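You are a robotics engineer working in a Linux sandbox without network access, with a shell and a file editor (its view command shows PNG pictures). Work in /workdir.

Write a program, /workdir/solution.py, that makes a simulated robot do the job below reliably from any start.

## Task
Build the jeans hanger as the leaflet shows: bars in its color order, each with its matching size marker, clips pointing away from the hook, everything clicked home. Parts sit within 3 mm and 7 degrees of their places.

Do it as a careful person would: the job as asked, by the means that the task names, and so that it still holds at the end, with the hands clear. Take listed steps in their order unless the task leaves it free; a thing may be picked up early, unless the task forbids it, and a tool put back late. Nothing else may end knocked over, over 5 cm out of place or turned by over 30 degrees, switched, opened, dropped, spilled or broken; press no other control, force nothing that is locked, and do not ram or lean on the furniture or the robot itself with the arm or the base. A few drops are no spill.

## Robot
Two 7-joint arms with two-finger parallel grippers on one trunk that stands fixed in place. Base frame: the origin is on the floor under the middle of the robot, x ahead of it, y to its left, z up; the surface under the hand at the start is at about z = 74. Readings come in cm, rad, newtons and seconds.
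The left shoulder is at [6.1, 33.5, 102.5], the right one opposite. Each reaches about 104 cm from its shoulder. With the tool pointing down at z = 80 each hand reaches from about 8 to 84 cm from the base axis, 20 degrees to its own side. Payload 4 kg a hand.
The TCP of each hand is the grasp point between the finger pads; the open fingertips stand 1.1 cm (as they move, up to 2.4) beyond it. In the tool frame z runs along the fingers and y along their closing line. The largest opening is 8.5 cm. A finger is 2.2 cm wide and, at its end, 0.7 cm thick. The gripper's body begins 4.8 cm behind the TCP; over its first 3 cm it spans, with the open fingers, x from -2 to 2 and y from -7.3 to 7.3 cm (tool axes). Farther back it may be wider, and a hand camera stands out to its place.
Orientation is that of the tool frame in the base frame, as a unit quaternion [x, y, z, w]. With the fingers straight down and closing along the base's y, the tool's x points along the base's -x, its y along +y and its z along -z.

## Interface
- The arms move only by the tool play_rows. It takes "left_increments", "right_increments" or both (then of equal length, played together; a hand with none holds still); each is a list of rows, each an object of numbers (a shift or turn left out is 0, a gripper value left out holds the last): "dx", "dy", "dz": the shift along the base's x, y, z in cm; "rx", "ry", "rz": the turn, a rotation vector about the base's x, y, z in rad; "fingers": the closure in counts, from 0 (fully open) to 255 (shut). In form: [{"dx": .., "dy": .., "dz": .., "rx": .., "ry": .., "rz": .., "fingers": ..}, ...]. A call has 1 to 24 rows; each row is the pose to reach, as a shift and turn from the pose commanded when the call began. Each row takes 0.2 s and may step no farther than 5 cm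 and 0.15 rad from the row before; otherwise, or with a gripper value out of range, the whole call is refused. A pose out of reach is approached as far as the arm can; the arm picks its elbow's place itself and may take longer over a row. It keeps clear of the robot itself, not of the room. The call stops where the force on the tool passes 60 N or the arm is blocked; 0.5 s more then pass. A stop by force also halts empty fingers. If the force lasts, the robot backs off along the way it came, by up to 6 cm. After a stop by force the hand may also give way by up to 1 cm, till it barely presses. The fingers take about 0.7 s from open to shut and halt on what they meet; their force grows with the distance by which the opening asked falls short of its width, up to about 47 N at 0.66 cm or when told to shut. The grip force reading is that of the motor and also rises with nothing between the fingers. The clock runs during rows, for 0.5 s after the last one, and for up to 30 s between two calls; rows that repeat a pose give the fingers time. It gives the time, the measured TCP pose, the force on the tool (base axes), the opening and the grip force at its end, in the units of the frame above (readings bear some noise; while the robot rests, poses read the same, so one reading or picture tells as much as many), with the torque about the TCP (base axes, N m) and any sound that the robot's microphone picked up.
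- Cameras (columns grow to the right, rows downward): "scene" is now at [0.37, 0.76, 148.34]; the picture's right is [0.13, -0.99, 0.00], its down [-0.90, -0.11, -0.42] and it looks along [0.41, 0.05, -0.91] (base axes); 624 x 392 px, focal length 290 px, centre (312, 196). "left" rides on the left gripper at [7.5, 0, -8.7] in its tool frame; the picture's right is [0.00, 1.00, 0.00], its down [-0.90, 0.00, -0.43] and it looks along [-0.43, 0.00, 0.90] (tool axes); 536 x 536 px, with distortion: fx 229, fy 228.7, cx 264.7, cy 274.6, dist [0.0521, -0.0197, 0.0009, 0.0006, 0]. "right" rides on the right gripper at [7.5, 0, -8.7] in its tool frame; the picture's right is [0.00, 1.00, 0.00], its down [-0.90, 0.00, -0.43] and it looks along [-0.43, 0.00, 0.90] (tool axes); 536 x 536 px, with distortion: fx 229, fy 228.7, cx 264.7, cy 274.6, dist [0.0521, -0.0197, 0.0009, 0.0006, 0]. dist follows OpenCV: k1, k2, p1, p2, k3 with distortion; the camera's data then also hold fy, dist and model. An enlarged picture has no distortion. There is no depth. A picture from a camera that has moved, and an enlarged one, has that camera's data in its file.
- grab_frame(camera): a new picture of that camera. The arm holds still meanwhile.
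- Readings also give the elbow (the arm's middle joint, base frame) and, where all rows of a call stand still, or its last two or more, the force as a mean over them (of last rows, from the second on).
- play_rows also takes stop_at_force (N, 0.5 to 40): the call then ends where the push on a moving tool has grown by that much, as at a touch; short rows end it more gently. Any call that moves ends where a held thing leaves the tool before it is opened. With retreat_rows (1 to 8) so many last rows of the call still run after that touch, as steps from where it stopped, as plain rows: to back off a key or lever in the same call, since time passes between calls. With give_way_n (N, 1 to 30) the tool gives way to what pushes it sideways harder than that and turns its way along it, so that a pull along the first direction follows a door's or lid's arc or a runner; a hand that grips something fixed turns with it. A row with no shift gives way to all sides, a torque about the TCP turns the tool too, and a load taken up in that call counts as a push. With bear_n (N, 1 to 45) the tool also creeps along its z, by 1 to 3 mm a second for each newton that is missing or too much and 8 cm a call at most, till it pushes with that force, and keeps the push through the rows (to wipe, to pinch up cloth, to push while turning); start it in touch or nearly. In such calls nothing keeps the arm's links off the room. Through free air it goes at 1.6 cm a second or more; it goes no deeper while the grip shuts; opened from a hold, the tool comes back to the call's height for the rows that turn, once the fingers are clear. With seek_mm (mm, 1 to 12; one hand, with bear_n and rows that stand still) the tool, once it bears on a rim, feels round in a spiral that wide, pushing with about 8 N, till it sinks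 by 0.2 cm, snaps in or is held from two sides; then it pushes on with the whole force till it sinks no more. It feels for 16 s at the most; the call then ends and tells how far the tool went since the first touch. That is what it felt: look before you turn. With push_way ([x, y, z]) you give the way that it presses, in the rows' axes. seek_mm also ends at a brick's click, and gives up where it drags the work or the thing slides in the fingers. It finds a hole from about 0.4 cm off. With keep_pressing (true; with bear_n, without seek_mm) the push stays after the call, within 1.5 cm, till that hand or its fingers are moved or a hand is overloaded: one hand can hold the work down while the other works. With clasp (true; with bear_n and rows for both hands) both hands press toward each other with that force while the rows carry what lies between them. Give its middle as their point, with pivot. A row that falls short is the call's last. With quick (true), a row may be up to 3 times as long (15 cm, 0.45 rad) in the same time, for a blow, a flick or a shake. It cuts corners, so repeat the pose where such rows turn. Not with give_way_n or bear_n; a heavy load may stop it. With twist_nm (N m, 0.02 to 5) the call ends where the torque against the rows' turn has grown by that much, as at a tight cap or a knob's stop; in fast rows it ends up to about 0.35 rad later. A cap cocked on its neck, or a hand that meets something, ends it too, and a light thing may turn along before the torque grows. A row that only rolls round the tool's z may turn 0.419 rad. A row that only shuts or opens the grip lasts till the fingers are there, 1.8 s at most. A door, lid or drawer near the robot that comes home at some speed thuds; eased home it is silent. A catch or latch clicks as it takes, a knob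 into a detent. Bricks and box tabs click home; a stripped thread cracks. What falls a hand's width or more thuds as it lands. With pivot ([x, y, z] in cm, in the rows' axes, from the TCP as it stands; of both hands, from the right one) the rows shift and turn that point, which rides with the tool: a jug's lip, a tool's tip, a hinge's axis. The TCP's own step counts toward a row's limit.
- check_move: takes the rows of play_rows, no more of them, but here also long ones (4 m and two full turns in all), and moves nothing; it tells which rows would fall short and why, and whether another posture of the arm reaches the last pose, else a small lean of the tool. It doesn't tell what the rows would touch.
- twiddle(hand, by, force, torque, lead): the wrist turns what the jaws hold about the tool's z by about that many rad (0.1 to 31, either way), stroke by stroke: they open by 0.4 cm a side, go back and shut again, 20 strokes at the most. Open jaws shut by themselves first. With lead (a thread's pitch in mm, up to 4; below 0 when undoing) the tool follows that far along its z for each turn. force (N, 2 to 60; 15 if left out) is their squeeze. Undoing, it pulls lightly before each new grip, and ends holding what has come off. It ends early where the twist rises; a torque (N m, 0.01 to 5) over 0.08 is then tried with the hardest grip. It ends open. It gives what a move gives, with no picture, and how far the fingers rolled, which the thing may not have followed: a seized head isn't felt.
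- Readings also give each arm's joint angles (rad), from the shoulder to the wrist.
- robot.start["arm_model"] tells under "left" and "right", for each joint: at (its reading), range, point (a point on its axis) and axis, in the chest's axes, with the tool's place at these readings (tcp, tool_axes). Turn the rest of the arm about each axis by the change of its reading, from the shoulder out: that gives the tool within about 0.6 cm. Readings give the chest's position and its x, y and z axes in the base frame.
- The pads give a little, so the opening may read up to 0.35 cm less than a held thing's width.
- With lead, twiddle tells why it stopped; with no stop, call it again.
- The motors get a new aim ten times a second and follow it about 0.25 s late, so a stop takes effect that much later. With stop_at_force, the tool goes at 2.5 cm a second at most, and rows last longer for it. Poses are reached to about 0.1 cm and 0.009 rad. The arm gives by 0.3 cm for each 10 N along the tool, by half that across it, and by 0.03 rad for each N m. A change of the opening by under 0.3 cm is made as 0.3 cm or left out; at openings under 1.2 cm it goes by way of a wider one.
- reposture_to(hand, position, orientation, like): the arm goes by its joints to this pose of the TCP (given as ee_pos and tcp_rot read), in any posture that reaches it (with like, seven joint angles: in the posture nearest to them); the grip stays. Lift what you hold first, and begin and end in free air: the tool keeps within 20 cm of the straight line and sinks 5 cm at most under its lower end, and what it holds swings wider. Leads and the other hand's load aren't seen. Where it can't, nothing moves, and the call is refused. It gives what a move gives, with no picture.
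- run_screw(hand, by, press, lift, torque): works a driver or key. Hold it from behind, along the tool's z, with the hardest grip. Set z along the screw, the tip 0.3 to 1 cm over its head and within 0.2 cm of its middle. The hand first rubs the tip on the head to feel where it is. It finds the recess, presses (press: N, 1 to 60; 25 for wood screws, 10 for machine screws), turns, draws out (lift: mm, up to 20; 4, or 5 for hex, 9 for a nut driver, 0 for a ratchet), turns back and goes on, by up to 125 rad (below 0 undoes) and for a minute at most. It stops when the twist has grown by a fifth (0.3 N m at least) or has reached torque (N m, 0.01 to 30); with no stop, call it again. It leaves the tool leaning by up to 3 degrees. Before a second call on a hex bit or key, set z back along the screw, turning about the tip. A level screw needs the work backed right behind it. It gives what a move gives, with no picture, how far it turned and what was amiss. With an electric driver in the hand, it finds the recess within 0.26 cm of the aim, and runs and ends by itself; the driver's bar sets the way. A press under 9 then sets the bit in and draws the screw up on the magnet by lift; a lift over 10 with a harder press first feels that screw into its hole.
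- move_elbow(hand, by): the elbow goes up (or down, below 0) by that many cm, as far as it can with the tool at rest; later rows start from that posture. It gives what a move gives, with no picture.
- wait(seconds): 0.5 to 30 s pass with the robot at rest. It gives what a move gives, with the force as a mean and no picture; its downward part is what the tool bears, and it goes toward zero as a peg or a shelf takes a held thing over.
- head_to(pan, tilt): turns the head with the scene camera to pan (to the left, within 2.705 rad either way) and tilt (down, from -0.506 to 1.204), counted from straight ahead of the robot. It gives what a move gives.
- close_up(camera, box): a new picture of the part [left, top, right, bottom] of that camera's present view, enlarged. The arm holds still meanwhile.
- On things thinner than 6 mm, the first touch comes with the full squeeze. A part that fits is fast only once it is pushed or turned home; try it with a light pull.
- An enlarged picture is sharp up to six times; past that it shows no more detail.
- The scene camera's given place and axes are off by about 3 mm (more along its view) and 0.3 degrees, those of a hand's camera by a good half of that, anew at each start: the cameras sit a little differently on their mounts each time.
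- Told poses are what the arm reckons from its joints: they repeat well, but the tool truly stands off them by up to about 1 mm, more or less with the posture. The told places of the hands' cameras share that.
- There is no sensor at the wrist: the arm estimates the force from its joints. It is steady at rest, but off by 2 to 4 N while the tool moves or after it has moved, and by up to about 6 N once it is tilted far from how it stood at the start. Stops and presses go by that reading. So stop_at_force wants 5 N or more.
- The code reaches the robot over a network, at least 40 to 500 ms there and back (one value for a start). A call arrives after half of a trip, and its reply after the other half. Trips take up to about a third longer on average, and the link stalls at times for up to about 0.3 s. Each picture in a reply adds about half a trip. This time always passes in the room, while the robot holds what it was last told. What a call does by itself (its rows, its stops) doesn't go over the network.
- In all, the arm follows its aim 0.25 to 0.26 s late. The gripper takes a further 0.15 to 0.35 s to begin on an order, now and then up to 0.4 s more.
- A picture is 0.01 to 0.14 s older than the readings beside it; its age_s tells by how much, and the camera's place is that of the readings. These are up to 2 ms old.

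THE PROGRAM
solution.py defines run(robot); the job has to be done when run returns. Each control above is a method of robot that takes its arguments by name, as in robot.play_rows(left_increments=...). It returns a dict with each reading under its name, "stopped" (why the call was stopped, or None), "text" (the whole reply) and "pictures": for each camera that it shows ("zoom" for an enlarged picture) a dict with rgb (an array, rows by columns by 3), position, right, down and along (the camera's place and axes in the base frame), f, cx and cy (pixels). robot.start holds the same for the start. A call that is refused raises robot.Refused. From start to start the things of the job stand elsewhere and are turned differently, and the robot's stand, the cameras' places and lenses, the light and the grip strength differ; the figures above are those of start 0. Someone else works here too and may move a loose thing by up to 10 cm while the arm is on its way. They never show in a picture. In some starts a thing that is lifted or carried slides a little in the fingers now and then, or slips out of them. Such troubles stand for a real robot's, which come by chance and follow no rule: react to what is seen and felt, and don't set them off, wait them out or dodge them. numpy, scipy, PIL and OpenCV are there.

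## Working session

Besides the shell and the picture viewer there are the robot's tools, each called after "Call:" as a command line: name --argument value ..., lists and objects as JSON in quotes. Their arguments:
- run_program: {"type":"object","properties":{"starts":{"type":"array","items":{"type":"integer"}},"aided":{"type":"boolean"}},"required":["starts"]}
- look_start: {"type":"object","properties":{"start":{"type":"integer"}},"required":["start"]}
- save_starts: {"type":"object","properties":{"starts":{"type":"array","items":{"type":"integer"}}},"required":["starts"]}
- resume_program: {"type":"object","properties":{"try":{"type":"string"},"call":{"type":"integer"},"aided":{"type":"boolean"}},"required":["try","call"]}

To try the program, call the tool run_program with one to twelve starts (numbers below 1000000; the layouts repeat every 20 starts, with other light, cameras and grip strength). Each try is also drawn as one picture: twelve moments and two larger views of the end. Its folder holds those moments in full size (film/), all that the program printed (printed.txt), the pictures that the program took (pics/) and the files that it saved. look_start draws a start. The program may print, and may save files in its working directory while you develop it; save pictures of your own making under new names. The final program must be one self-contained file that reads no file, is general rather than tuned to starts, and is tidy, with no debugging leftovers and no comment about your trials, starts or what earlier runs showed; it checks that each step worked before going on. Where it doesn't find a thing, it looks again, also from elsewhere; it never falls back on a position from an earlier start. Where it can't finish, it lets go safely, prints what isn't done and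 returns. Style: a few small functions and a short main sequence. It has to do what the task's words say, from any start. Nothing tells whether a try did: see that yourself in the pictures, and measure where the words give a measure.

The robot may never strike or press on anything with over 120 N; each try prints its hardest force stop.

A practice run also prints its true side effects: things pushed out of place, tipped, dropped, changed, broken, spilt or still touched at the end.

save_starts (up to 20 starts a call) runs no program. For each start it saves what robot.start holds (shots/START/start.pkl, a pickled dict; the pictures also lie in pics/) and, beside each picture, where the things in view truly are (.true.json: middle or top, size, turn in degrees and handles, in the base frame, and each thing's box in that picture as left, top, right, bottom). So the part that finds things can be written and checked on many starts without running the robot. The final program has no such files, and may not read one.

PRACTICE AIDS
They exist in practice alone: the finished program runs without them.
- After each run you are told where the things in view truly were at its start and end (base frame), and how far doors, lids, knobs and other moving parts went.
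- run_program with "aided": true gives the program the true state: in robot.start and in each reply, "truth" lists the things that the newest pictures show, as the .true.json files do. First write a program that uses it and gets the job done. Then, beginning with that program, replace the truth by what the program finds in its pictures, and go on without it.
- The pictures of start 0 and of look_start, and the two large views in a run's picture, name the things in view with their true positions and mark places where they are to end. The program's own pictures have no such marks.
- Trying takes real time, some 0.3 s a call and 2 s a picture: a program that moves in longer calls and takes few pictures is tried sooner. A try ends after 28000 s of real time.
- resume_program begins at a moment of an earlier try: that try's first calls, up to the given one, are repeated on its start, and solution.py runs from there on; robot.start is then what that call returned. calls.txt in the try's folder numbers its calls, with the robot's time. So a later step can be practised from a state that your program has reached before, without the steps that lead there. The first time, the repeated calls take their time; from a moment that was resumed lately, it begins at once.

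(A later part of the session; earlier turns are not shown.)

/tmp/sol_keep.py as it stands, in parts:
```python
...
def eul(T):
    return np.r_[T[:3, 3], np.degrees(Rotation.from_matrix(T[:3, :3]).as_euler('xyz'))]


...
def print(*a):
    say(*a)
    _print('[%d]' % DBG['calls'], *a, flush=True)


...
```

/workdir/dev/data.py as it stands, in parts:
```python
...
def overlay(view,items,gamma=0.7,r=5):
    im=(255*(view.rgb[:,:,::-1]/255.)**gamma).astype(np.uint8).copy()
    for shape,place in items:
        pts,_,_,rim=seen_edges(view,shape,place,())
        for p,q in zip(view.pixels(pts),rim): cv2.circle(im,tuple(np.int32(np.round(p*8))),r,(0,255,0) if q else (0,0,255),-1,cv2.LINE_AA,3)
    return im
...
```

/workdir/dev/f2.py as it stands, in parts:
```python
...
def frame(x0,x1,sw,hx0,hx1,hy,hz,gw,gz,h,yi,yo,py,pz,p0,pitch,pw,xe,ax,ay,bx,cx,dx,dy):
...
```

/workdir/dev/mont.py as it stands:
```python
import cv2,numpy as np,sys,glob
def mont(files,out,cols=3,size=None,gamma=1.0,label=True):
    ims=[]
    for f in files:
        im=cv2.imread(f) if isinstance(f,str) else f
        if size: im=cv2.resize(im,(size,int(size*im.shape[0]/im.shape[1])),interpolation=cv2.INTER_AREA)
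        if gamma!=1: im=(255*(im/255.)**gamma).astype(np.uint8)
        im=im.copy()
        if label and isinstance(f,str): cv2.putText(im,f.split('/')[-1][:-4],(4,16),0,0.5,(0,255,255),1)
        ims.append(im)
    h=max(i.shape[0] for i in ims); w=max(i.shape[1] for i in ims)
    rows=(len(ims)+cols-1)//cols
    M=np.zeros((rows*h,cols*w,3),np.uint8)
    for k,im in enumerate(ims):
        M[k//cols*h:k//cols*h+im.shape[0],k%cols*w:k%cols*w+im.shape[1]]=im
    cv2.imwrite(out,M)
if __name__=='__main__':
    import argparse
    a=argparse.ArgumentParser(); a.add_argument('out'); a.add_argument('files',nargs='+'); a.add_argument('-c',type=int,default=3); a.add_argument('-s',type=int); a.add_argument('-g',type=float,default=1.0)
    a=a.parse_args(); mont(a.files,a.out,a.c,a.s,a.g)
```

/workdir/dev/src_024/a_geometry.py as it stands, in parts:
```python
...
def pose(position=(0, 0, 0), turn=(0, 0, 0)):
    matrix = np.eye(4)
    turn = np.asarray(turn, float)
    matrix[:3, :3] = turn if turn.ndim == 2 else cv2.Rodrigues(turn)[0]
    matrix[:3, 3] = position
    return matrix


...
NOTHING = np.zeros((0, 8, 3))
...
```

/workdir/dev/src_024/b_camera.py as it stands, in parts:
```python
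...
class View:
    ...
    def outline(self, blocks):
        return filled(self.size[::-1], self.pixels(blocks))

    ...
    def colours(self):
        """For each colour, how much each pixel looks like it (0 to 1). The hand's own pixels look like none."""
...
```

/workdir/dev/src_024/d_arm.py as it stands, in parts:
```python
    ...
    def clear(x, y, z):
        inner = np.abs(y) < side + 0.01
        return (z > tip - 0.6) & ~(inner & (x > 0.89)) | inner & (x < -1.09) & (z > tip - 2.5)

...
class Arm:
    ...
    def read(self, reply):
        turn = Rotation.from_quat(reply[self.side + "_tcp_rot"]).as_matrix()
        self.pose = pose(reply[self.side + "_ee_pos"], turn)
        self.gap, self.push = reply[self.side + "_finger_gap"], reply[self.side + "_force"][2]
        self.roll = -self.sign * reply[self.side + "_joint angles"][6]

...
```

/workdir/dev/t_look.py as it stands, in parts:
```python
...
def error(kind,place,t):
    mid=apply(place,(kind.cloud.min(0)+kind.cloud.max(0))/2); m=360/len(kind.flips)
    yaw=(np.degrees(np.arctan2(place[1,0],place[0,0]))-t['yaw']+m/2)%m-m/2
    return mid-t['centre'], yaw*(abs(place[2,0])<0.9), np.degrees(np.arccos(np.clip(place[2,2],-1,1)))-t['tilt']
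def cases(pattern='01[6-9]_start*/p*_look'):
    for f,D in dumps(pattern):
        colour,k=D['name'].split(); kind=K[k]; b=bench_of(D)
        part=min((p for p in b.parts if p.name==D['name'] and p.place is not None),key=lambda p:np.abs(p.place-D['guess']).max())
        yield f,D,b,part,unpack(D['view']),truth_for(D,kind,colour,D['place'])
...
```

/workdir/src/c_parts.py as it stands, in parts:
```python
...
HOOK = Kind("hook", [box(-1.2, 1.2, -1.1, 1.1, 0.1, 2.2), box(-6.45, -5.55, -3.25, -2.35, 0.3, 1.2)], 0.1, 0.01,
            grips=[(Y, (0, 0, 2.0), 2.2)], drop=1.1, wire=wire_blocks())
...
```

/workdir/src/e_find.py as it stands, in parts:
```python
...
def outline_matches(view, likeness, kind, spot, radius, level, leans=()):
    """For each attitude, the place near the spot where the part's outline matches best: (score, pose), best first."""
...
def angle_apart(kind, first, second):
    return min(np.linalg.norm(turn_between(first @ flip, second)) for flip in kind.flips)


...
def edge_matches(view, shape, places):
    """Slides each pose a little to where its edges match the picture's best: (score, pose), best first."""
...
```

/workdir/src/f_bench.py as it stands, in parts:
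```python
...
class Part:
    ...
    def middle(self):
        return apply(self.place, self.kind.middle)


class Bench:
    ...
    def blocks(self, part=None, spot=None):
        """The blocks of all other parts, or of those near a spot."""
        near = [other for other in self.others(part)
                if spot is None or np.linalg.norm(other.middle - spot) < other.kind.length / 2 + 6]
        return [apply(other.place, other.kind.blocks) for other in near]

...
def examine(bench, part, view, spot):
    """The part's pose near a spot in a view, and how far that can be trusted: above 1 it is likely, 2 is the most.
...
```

```bash
cd /workdir; cat dev/data.py; diff -r dev/src_024 src; ls runs | tail -30; du -sh runs; df -h . | tail -1
```

```text
import glob,pickle,sys,time
sys.path.insert(0,'/workdir/dev')
exec(''.join(open(f).read() for f in sorted(glob.glob('/workdir/src/[a-z]_*.py'))))
from mont import mont
np.set_printoptions(precision=3,suppress=True,linewidth=170)
def load(i):
    S=pickle.load(open(glob.glob(f'/workdir/runs/01[1-3]_start{i}/views.pkl')[0],'rb'))
    for v in S.values():
        if isinstance(v,dict): v['rgb']=cv2.imdecode(v['rgb'],1)
    return S
def mkview(p,mount=None):
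    v=View(p,np.eye(4) if mount is None else mount)
    if 'tool' in p: v.screens=apply(p['tool'],hand_blocks(p['gap']))
    return v
def overlay(view,items,gamma=0.7,r=5):
    im=(255*(view.rgb[:,:,::-1]/255.)**gamma).astype(np.uint8).copy()
    for shape,place in items:
        pts,_,_,rim=seen_edges(view,shape,place,())
        for p,q in zip(view.pixels(pts),rim): cv2.circle(im,tuple(np.int32(np.round(p*8))),r,(0,255,0) if q else (0,0,255),-1,cv2.LINE_AA,3)
    return im
def eul(T): return np.r_[T[:3,3],np.degrees(Rotation.from_matrix(T[:3,:3]).as_euler('xyz'))]
K={k.name:k for k in (HOOK,BAR,CLIP,MARKER,FRAME)}
def unpack(d):
    v=View(dict(rgb=cv2.imdecode(d['rgb'],1),right=d['told'][:3,0],down=d['told'][:3,1],along=d['told'][:3,2],position=d['told'][:3,3],f=d['f'],cx=d['centre'][0]+.5,cy=d['centre'][1]+.5),d['mount']); v.screens=d['screens']; return v
def dumps(pattern):
    for f in sorted(glob.glob(f'/workdir/runs/{pattern}.pkl')): yield f,pickle.load(open(f,'rb'))
def bench_of(D):
    b=Bench.__new__(Bench); b.level=D['level']; b.board=D['board']; b.frame=Part(FRAME,'white',D['frame']); b.parts=[]; b.standing=NOTHING[:,0]
    for k,c,p,s in D['parts']: q=Part(K[k],c,p); q.seat=s; b.parts.append(q)
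    return b
diff -r dev/src_024/c_parts.py src/c_parts.py
48,50c48,51
<     `rests` are the ways it can lie other than upright, `grips` the closing lines, pad places and widths by which it
<     can be held (the first seats it), `drop` is how far it sinks past the rim of its seat, `thin` are blocks that only
<     take up room, and `faces` are patches (normal, points, whether printed) that tell its look-alike sides apart."""
---
>     `grips` are the closing lines, pad places and widths by which it can be held (the first seats it), `drop` is how
>     far it sinks past the rim of its seat, `rests` are the ways it can lie other than upright, and `leans` the ways it
>     tilts when it lies on something. `wire` are blocks that are too thin and shiny to show its colour, and `faces` are
>     patches (normal, points, whether printed) that tell its look-alike sides apart."""
52c53,54
<     def __init__(self, name, blocks, spacing, bevel, grips=(), drop=0, rests=(), twofold=False, thin=(), faces=()):
---
>     def __init__(self, name, blocks, spacing, bevel, grips=(), drop=0, rests=(), leans=0.33 * np.array([X, -X, Y, -Y]),
>                  twofold=False, wire=(), faces=()):
55c57
<         self.rests = [pose(turn=np.radians(turn)) for turn in [(0, 0, 0), *rests]]
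---
>         self.rests, self.leans = [pose(turn=np.radians(turn)) for turn in [(0, 0, 0), *rests]], leans
57c59,60
<         self.cloud = Shape([*blocks, *thin], 0.5).points
---
>         self.wired = Shape([*blocks, *wire], spacing, bevel) if wire else self
>         self.cloud = Shape([*blocks, *wire], 0.5).points
82c85
<             grips=[(Y, (0, 0, 2.0), 2.2)], drop=1.1, thin=wire_blocks())
---
>             grips=[(Y, (0, 0, 2.0), 2.2)], drop=1.1, wire=wire_blocks())
85c88
<            grips=[(X, (0, 3.2, 1.0), 1.2)], drop=0.8, twofold=True)
---
>            grips=[(X, (0, 3.2, 1.0), 1.2)], drop=0.8, leans=(0.08 * X, -0.08 * X, 0.78 * Y), twofold=True)
diff -r dev/src_024/e_find.py src/e_find.py
16c16
<                 yield pose(turn=lean) @ pose(turn=yaw * Z) @ rest
---
>                 yield pose(turn=yaw * Z) @ pose(turn=lean) @ rest
64c64
< def edge_matches(view, kind, places):
---
> def edge_matches(view, shape, places):
72c72
<         points, along = (values[::2] for values in seen_edges(view, kind, place, ())[:2])
---
>         points, along = (values[::2] for values in seen_edges(view, shape, place, ())[:2])
83,85c83,86
< def wrong_faces(view, kind, place):
<     """How many of the part's faces in view look printed where they are blank, or blank where they are printed."""
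<     sight, count = unit(apply(inverse(place), view.pose[:3, 3])), 0
---
> def telltales(view, kind, place):
>     """A merit for what tells look-alike poses apart: the wire, and which faces are printed and which blank."""
>     sight = unit(apply(inverse(place), view.pose[:3, 3]))
>     merit = 0 if kind.wired is kind else sum(score for score, _ in edge_matches(view, kind.wired, [place]))
89,90c90,91
<             count += abs(ramp(tones.std() / tones.mean(), 0.02, 0.09) - printed)
<     return count
---
>             merit -= 60 * abs(ramp(tones.std() / tones.mean(), 0.02, 0.09) - printed)
>     return merit
98,99c99
<     leans = 0.33 * np.array([X, -X, Y, -Y]) if uneven and len(kind.rests) > 1 else ()
<     matches = outline_matches(view, likeness, kind, spot, 2, level, leans)
---
>     matches = outline_matches(view, likeness, kind, spot, 2, level, kind.leans if uneven else ())
101c101
<     for _, place in edge_matches(view, kind, places) if places else ():
---
>     for _, place in edge_matches(view, kind.wired, places) if places else ():
106,107c106,107
<     tilt, best = 0.3 if len(leans) else 0.02 if near else 0.002, NO_FIT
<     for _ in range(2 if len(leans) else 1):
---
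>     tilt, best = 0.3 if uneven else 0.02 if near else 0.002, NO_FIT
>     for _ in range(1 + uneven):
110,111c110,111
<             merit = found.merit - 60 * wrong_faces(view, kind, found.place)
<             best = max(best, found._replace(merit=merit), key=lambda result: result.merit)
---
>             found = found._replace(merit=found.merit + telltales(view, kind, found.place))
>             best = max(best, found, key=lambda result: result.merit)
diff -r dev/src_024/f_bench.py src/f_bench.py
91a92,103
> def distance_to(known, points):
>     return min((depth_outside(planes_of(blocks), points).min() for blocks in known), default=np.inf)
> 
> 
> def tidied(kind, place):
>     """The pose without a tilt that is too small to be real, and a bar without any roll about its length."""
>     if kind is BAR:
>         place = nudged(place, turn=np.arctan2(place[2, 0], place[2, 2]) * place[:3, 1], about=apply(place, kind.middle))
>     flat, tilt = kind.settled(place)
>     return flat if tilt < 0.22 / np.sqrt(kind.length) else place
> 
> 
93,100c105,121
<     """The part's pose near a spot in a view, and how far that can be trusted: above 1 it is likely, 2 is the most."""
<     known, reach = bench.blocks(part, spot), part.kind.length / 2 + 1.5
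<     uneven = abs(bench.inside_board(spot)) < reach or any(
<         depth_outside(planes_of(blocks), spot[None]).min() < reach for blocks in known)
<     found = identify(view, part.colour, part.kind, spot, bench.ground(spot), known, uneven, part.place)
<     flat, tilt = part.kind.settled(found.place)
<     place = flat if tilt < 0.22 / np.sqrt(part.kind.length) else found.place
<     return place, found.share and found.share + agreement(view, part.kind, part.colour, found.place)
---
>     """The part's pose near a spot in a view, and how far that can be trusted: above 1 it is likely, 2 is the most.
> 
>     Where it doesn't seem to lie on the ground, it is sought on top of the other parts."""
>     kind, known, ground, results = part.kind, bench.blocks(part, spot), bench.ground(spot), []
>     beside = distance_to(known, spot[None]) - kind.length / 2
>     tumbles = len(kind.rests) > 1 and min(abs(bench.inside_board(spot)) - kind.length / 2, beside) < 1.5
>     for rise in (0, 0.4, 1, 1.6, 2.3):
>         level = ground + rise
>         found = identify(view, part.colour, kind, view.on_level(spot, level + 1), level, known, tumbles or rise > 0, part.place)
>         trust, points = found.share and found.share + agreement(view, kind, part.colour, found.place), apply(found.place, kind.cloud)
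>         support = min(distance_to(known, points), points[:, 2].min() - ground)
>         results.append((trust - max(abs(support) - 0.15, 0) * (1 if support < 0 else 0.4), trust, tidied(kind, found.place)))
>         note('rise', rise, found, support, results[-1])
>         score, trust, place = max(results, key=lambda result: result[0])
>         if score > 1.35 or beside > 0:
>             break
>     return place, trust
022_start31
022_start32
022_start33
022_start35
022_start36
022_start37
023_start40
023_start42
023_start43
023_start44
023_start46
023_start47
023_start48
023_start50
023_start54
023_start58
023_start59
023_start62
024_start40
024_start41
024_start43
024_start45
024_start46
024_start47
024_start49
024_start51
024_start52
024_start55
024_start57
024_start58
5.3G	runs
/dev/vda        252G  6.8G   75G   9% /
```

```bash
cd /workdir; export OMP_NUM_THREADS=1; cat > dev/t_look3.py <<'EOF'
__name__='x'
exec(open('/workdir/dev/t_look.py').read())
LOG=[]
def note(*a): LOG.append(a)
k,n=int(sys.argv[1]),int(sys.argv[2]); rng=np.random.default_rng(k); T=collections.defaultdict(list); seen=collections.Counter(); out=[]; rises=collections.Counter()
for i,(f,D,b,part,v,t) in enumerate(cases(sys.argv[3])):
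    key=f.split('/')[3],part.name,tuple(np.round(part.middle[:2]/3))
    seen[key]+=1
    if i%n!=k or seen[key]>1: continue
    spot=part.middle+np.r_[rng.uniform(-.5,.5,2),0]
    LOG.clear()
    t0=time.time(); place,trust=examine(b,part,v,spot); T[part.kind.name].append(time.time()-t0); out.append(trust); rises[len(LOG)]+=1
    d=np.degrees(angle_apart(part.kind,place,D['place']))
    e,y,tl=error(part.kind,place,t) if t else (np.zeros(3),0,0)
    if np.abs(e).max()>0.3 or abs(y)>5 or abs(tl)>7 or d>6 or trust<1.3 or len(LOG)>1: print(f[14:],part.name,'%.2f'%trust,'vs old %.0f'%d,eul(place)[3:].round(),e.round(2),round(y),round(tl),t and t['tilt'],[(round(l[4][0],2),round(l[3],1)) for l in LOG],flush=True)
print({k:(len(t),round(np.mean(t),1),round(max(t),1)) for k,t in T.items()},np.percentile(out,[5,25,50]),rises)
EOF
(timeout 560 python dev/t_look3.py 0 2 '024_start*/p*_look' > /tmp/a0.txt 2>&1 &) ; timeout 560 python dev/t_look3.py 1 2 '024_start*/p*_look' > /tmp/a1.txt 2>&1; sleep 15; cat /tmp/a0.txt /tmp/a1.txt | sed 's/np.float[0-9]*//g' | cut -c1-200
```

```text
024_start41/p0264_look.pkl yellow bar 1.62 vs old 0 [ 0. -0. 89.] [-0.03  0.01  0.08] 0 -180 180 [((0.94), (-0.4)), ((1.53), (-0.2))]
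024_start43/p0449_look.pkl black clip 1.18 vs old 0 [72.  0. 94.] [0.   0.01 0.09] 1 -1 73 [((1.18), (-0.0))]
024_start43/p0686_look.pkl black clip 1.38 vs old 11 [ 90.   0. -63.] [-0.02  0.04 -0.06] 0 0 90 [((1.38), (-0.1))]
024_start49/p0140_look.pkl black hook 1.59 vs old 0 [-0. -0. 90.] [0. 0. 0.] 0 0 None [((1.07), (-0.7)), ((1.06), (-0.7)), ((1.06), (-0.7)), ((1.06), (-0.7)), ((1.06), (-0.7))]
024_start55/p0138_look.pkl pink bar 1.62 vs old 2 [-5.  0. 98.] [ 0.04 -0.18 -0.04] 0 -1 6 [((1.12), (-0.0)), ((1.62), (0.0))]
{'hook': (6, (1.2), 4.4), 'bar': (24, (0.4), 1.3), 'clip': (50, (1.3), 2.3), 'marker': (17, (0.9), 1.5)} [1.518 1.626 1.692] Counter({1: 94, 2: 2, 5: 1})
024_start40/p0104_look.pkl pink bar 1.21 vs old 0 [-0.  0. 90.] [ 0.01 -0.1   0.  ] 0 0 0 [((1.13), (-0.2)), ((1.03), (-0.4)), ((1.17), (-0.2)), ((1.17), (-0.2)), ((1.17), (-0.2))]
024_start45/p0196_look.pkl yellow bar 1.45 vs old 0 [-0.  0. 90.] [ 2.04 -0.17 -0.27] -1 -45 45 [((0.07), (-1.0)), ((1.43), (-0.2))]
024_start58/p0245_look.pkl purple bar 1.47 vs old 0 [ 0.  0. 91.] [-0.65 -0.05 -0.83] 0 0 0 [((1.39), (-0.2))]
{'bar': (22, (0.5), 3.3), 'clip': (50, (1.4), 2.3), 'hook': (8, (0.6), 0.7), 'marker': (14, (0.9), 1.6)} [1.437 1.614 1.676] Counter({1: 92, 5: 1, 2: 1})
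```

```bash
cd /workdir; export OMP_NUM_THREADS=1; cat dev/mont.py; cat > dev/t_case.py <<'EOF'
__name__='x'
exec(open('/workdir/dev/t_look.py').read())
LOG=[]
def note(*a): LOG.append(a)
ims=[]
for pat in sys.argv[1:]:
  for f,D,b,part,v,t in cases(pat+'_look'):
    LOG.clear(); place,trust=examine(b,part,v,part.middle)
    print(f[14:],part.name,'guess',eul(D['guess']),'truth',t and (t['centre'],t['yaw'],t['tilt']),'cam',v.pose[:3,3],'frame',eul(b.frame.place))
    for l in LOG: print('   ',l[1],'share %.2f merit %.0f support %.2f score %.2f trust %.2f'%(l[2].share,l[2].merit,l[3],l[4][0],l[4][1]),eul(l[2].place))
    ims.append(overlay(v,[(part.kind,place)]))
cv2.imwrite('/tmp/m.png',np.hstack(ims))
EOF
rm -f /tmp/m.png; python dev/t_case.py 024_start58/p0245 024_start45/p0196 024_start49/p0140
```

```text
import cv2,numpy as np,sys,glob
def mont(files,out,cols=3,size=None,gamma=1.0,label=True):
    ims=[]
    for f in files:
        im=cv2.imread(f) if isinstance(f,str) else f
        if size: im=cv2.resize(im,(size,int(size*im.shape[0]/im.shape[1])),interpolation=cv2.INTER_AREA)
        if gamma!=1: im=(255*(im/255.)**gamma).astype(np.uint8)
        im=im.copy()
        if label and isinstance(f,str): cv2.putText(im,f.split('/')[-1][:-4],(4,16),0,0.5,(0,255,255),1)
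        ims.append(im)
    h=max(i.shape[0] for i in ims); w=max(i.shape[1] for i in ims)
    rows=(len(ims)+cols-1)//cols
    M=np.zeros((rows*h,cols*w,3),np.uint8)
    for k,im in enumerate(ims):
        M[k//cols*h:k//cols*h+im.shape[0],k%cols*w:k%cols*w+im.shape[1]]=im
    cv2.imwrite(out,M)
if __name__=='__main__':
    import argparse
    a=argparse.ArgumentParser(); a.add_argument('out'); a.add_argument('files',nargs='+'); a.add_argument('-c',type=int,default=3); a.add_argument('-s',type=int); a.add_argument('-g',type=float,default=1.0)
    a=a.parse_args(); mont(a.files,a.out,a.c,a.s,a.g)
024_start58/p0245_look.pkl purple bar guess [46.173  4.332 74.694  0.     0.    91.019] truth ([45.3, 4.3, 76.9], -89.0, 0) cam [50.333  4.469 92.836] frame [ 45.134   9.293  74.698  -0.     -0.    -89.515]
    0 share 0.63 merit 47 support -0.37 score 1.30 trust 1.52 [45.08   4.256 75.249 -0.802 -0.092 90.832]
    0.4 share 0.84 merit 164 support -0.33 score 1.57 trust 1.75 [45.216  4.2   76.01  -0.038  3.033 90.825]
024_start45/p0196_look.pkl yellow bar guess [48.122 14.849 74.395  0.     0.    90.185] truth ([45.4, 13.6, 77.1], -89.0, 45) cam [54.529 14.793 90.531] frame [ 45.323   4.361  74.64    0.      0.    -90.605]
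    0 share 0.53 merit -10 support -0.95 score 0.14 trust 0.94 [46.367 13.543 73.869  0.719 -0.021 90.736]
    0.4 share 0.60 merit 31 support -0.17 score 1.40 trust 1.43 [47.228 12.974 76.257 -0.569 40.579 90.12 ]
024_start49/p0140_look.pkl black hook guess [40.419 15.609 74.599 -0.     0.    90.224] truth None cam [40.459 23.043 93.245] frame [ 45.125  -0.617  74.7     0.      0.    -90.096]
    0 share 0.99 merit 86 support -0.66 score 1.07 trust 1.59 [40.302 15.406 74.65   0.345  0.092 90.153]
    0.4 share 0.99 merit 86 support -0.67 score 1.06 trust 1.59 [40.291 15.405 74.651  0.683  0.196 89.948]
    1 share 0.99 merit 86 support -0.67 score 1.06 trust 1.59 [40.291 15.405 74.651  0.683  0.196 89.948]
    1.6 share 0.99 merit 86 support -0.67 score 1.06 trust 1.59 [40.291 15.405 74.651  0.683  0.196 89.948]
    2.3 share 0.99 merit 86 support -0.67 score 1.06 trust 1.59 [40.291 15.405 74.651  0.683  0.196 89.948]
```

View /tmp/m.png

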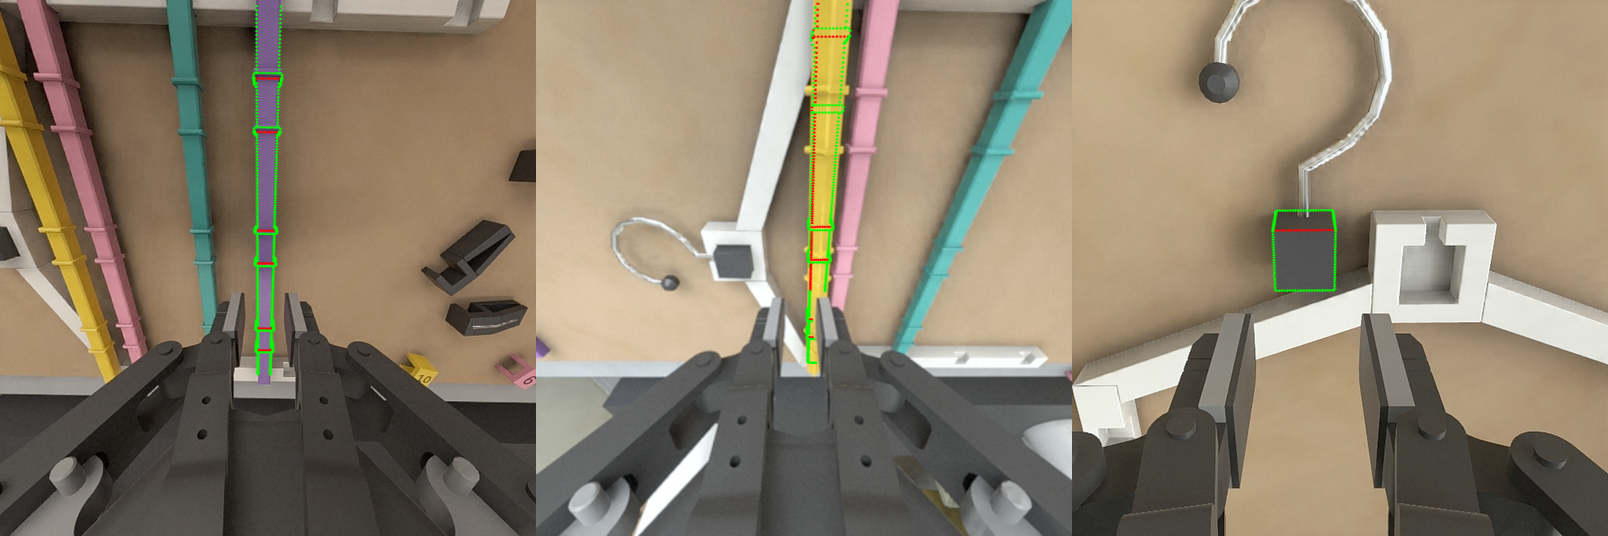

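```bash
cd /workdir; export OMP_NUM_THREADS=1; cat > /tmp/t.py <<'EOF'
__name__='x'
exec(open('/workdir/dev/t_look.py').read())
def note(*a): pass
for f,D,b,part,v,t in cases('024_start49/p0140_look'):
    spot=part.middle; print(spot,HOOK.middle); known=b.blocks(part,spot)
    likeness = v.colours['black'] * (1 - v.outline(np.concatenate([NOTHING, *known])))
    m=outline_matches(v,likeness,HOOK,spot,2,74.7)
    for s,p in m[:8]: print(round(s,2),eul(p))
    for s,p in edge_matches(v,HOOK.wired,[p for s,p in m])[:8]: print('e',round(s,2),eul(p))
EOF
python /tmp/t.py; grep -n -i "hook" runs/024_start49/log.txt | head -30
```

```text
[41.504 12.988 75.749] [-2.625 -1.075  1.15 ]
0.52 [ 40.317  15.533  74.6     0.      0.    102.526]
0.51 [40.22  15.518 74.6    0.     0.    94.639]
0.51 [40.148 15.454 74.6    0.     0.    86.753]
0.51 [ 40.228  15.72   74.6     0.      0.    110.412]
0.5 [ 40.176  15.652  74.6     0.      0.    118.299]
0.49 [40.309 15.556 74.6    0.     0.    78.866]
0.49 [ 40.165  15.55   74.6     0.      0.    126.186]
0.47 [ 40.2    15.636  74.6     0.      0.    134.072]
e 9.11 [40.315 15.371 74.6    0.     0.    86.753]
e 7.68 [40.678 15.042 74.6    0.     0.    55.206]
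e 7.47 [40.304 15.351 74.6    0.     0.    94.639]
e 5.55 [40.891 15.516 74.6    0.     0.    63.093]
e 3.03 [ 40.784  15.484  74.6     0.      0.    141.959]
e -3.66 [ 39.926  15.652  74.6     0.      0.    118.299]
e -8.1 [39.932 15.806 74.6    0.     0.    70.979]
e -13.88 [ 39.787  15.985  74.6     0.      0.    149.845]
9:[63 119s] look black hook 1.65 [38.49 23.85 74.54 -0.    0.   -4.61] err [ 0.   -0.06 -0.01] yaw -1 tilt 0/0
10:[64 119s] TAKE black hook left seat cost 0.0 w 2.2 o 3.4 0 0 [38.49 23.85 78.4 ] [45.15 14.63 78.96]
11:[70 128s] DROP black hook [41.3  19.97 82.83] in frame [-20.58  -3.86   8.13]
12:[73 131s] Looking again: the black hook slipped out of the fingers.
14:[95 140s] found black hook [-21.06  -6.51   1.05] err [0.21 0.01 0.05] yaw -1 tilt 0/0
15:[99 174s] look black hook 1.68 [ 41.01  19.08  74.61   0.     0.   -50.3 ] err [ 0.06 -0.03  0.06] yaw -0 tilt 0/0
16:[100 174s] TAKE black hook left seat cost 0.0 w 2.2 o 3.4 0 0 [41.01 19.08 78.47] [45.15 14.63 78.96]
17:[106 182s] DROP black hook [42.4  17.6  82.98] in frame [-18.21  -2.76   8.28]
18:[109 186s] Looking again: the black hook slipped out of the fingers.
20:[131 195s] search black hook 0.41 [38.14 14.56 75.75] 1.18
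21:[132 195s] search black hook 0.31 [51.98 53.11 75.75] 0.43
22:[133 195s] search black hook 0.24 [49.67 57.73 75.75] 0.43
23:[134 195s] search black hook 0.22 [ 62.52 -39.82  75.75] 0.39
24:[135 195s] search black hook 0.21 [ 63.51 -38.83  75.75] 0.34
25:[136 195s] search black hook 0.20 [51.32 58.06 75.75] 0.38
26:[136 195s] found black hook [-13.6   -3.64   1.05] err [ 0.37 -7.98  0.05] yaw -180 tilt 0/0
27:[140 232s] look black hook 1.59 [40.31 15.41 74.65 -0.   -0.   90.15] err [ 0.26 -8.18  0.1 ] yaw -180 tilt 0/0
30:[146 250s] TAKE black hook right seat cost 3.1 w 2.2 o 2.8 0 0 [40.31 15.41 78.5 ] [45.15 14.63 78.96]
31:[156 267s]   held hook 0.95 [ 0.04 -0.05 -0.05  0.31  0.28  0.04] err [-0.33  8.19  0.06] yaw -180 tilt 1/0 gap 2.21
35:[164 276s]   height hook 0.60 off [ 0.01 -0.  ] turn [-0.27  0.45 -0.33] f 2
36:[165 278s]   height hook 0.59 off [-0.01 -0.01] turn [-0.52  0.37 -0.33] f 10
38:[166 295s]   height hook 0.37 off [-0.19  0.05] turn [-0.43  0.29  0.16] f 8
39:[168 298s]   height hook 0.25 off [-0.26  0.03] turn [ 0.06 -0.2   0.64] f 27
59:[192 322s] SEATED black hook False
60:[192 322s] Looking again: the black hook doesn't click.
62:[214 332s] search black hook 0.33 [46.38 12.25 75.75] 0.41
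63:[215 332s] search black hook 0.31 [52.31 52.78 75.75] 0.44
64:[216 332s] search black hook 0.24 [49.67 57.73 75.75] 0.45
65:[217 332s] search black hook 0.22 [ 62.52 -39.82  75.75] 0.38
66:[218 332s] search black hook 0.21 [ 67.14 -40.15  75.75] 0.51
```

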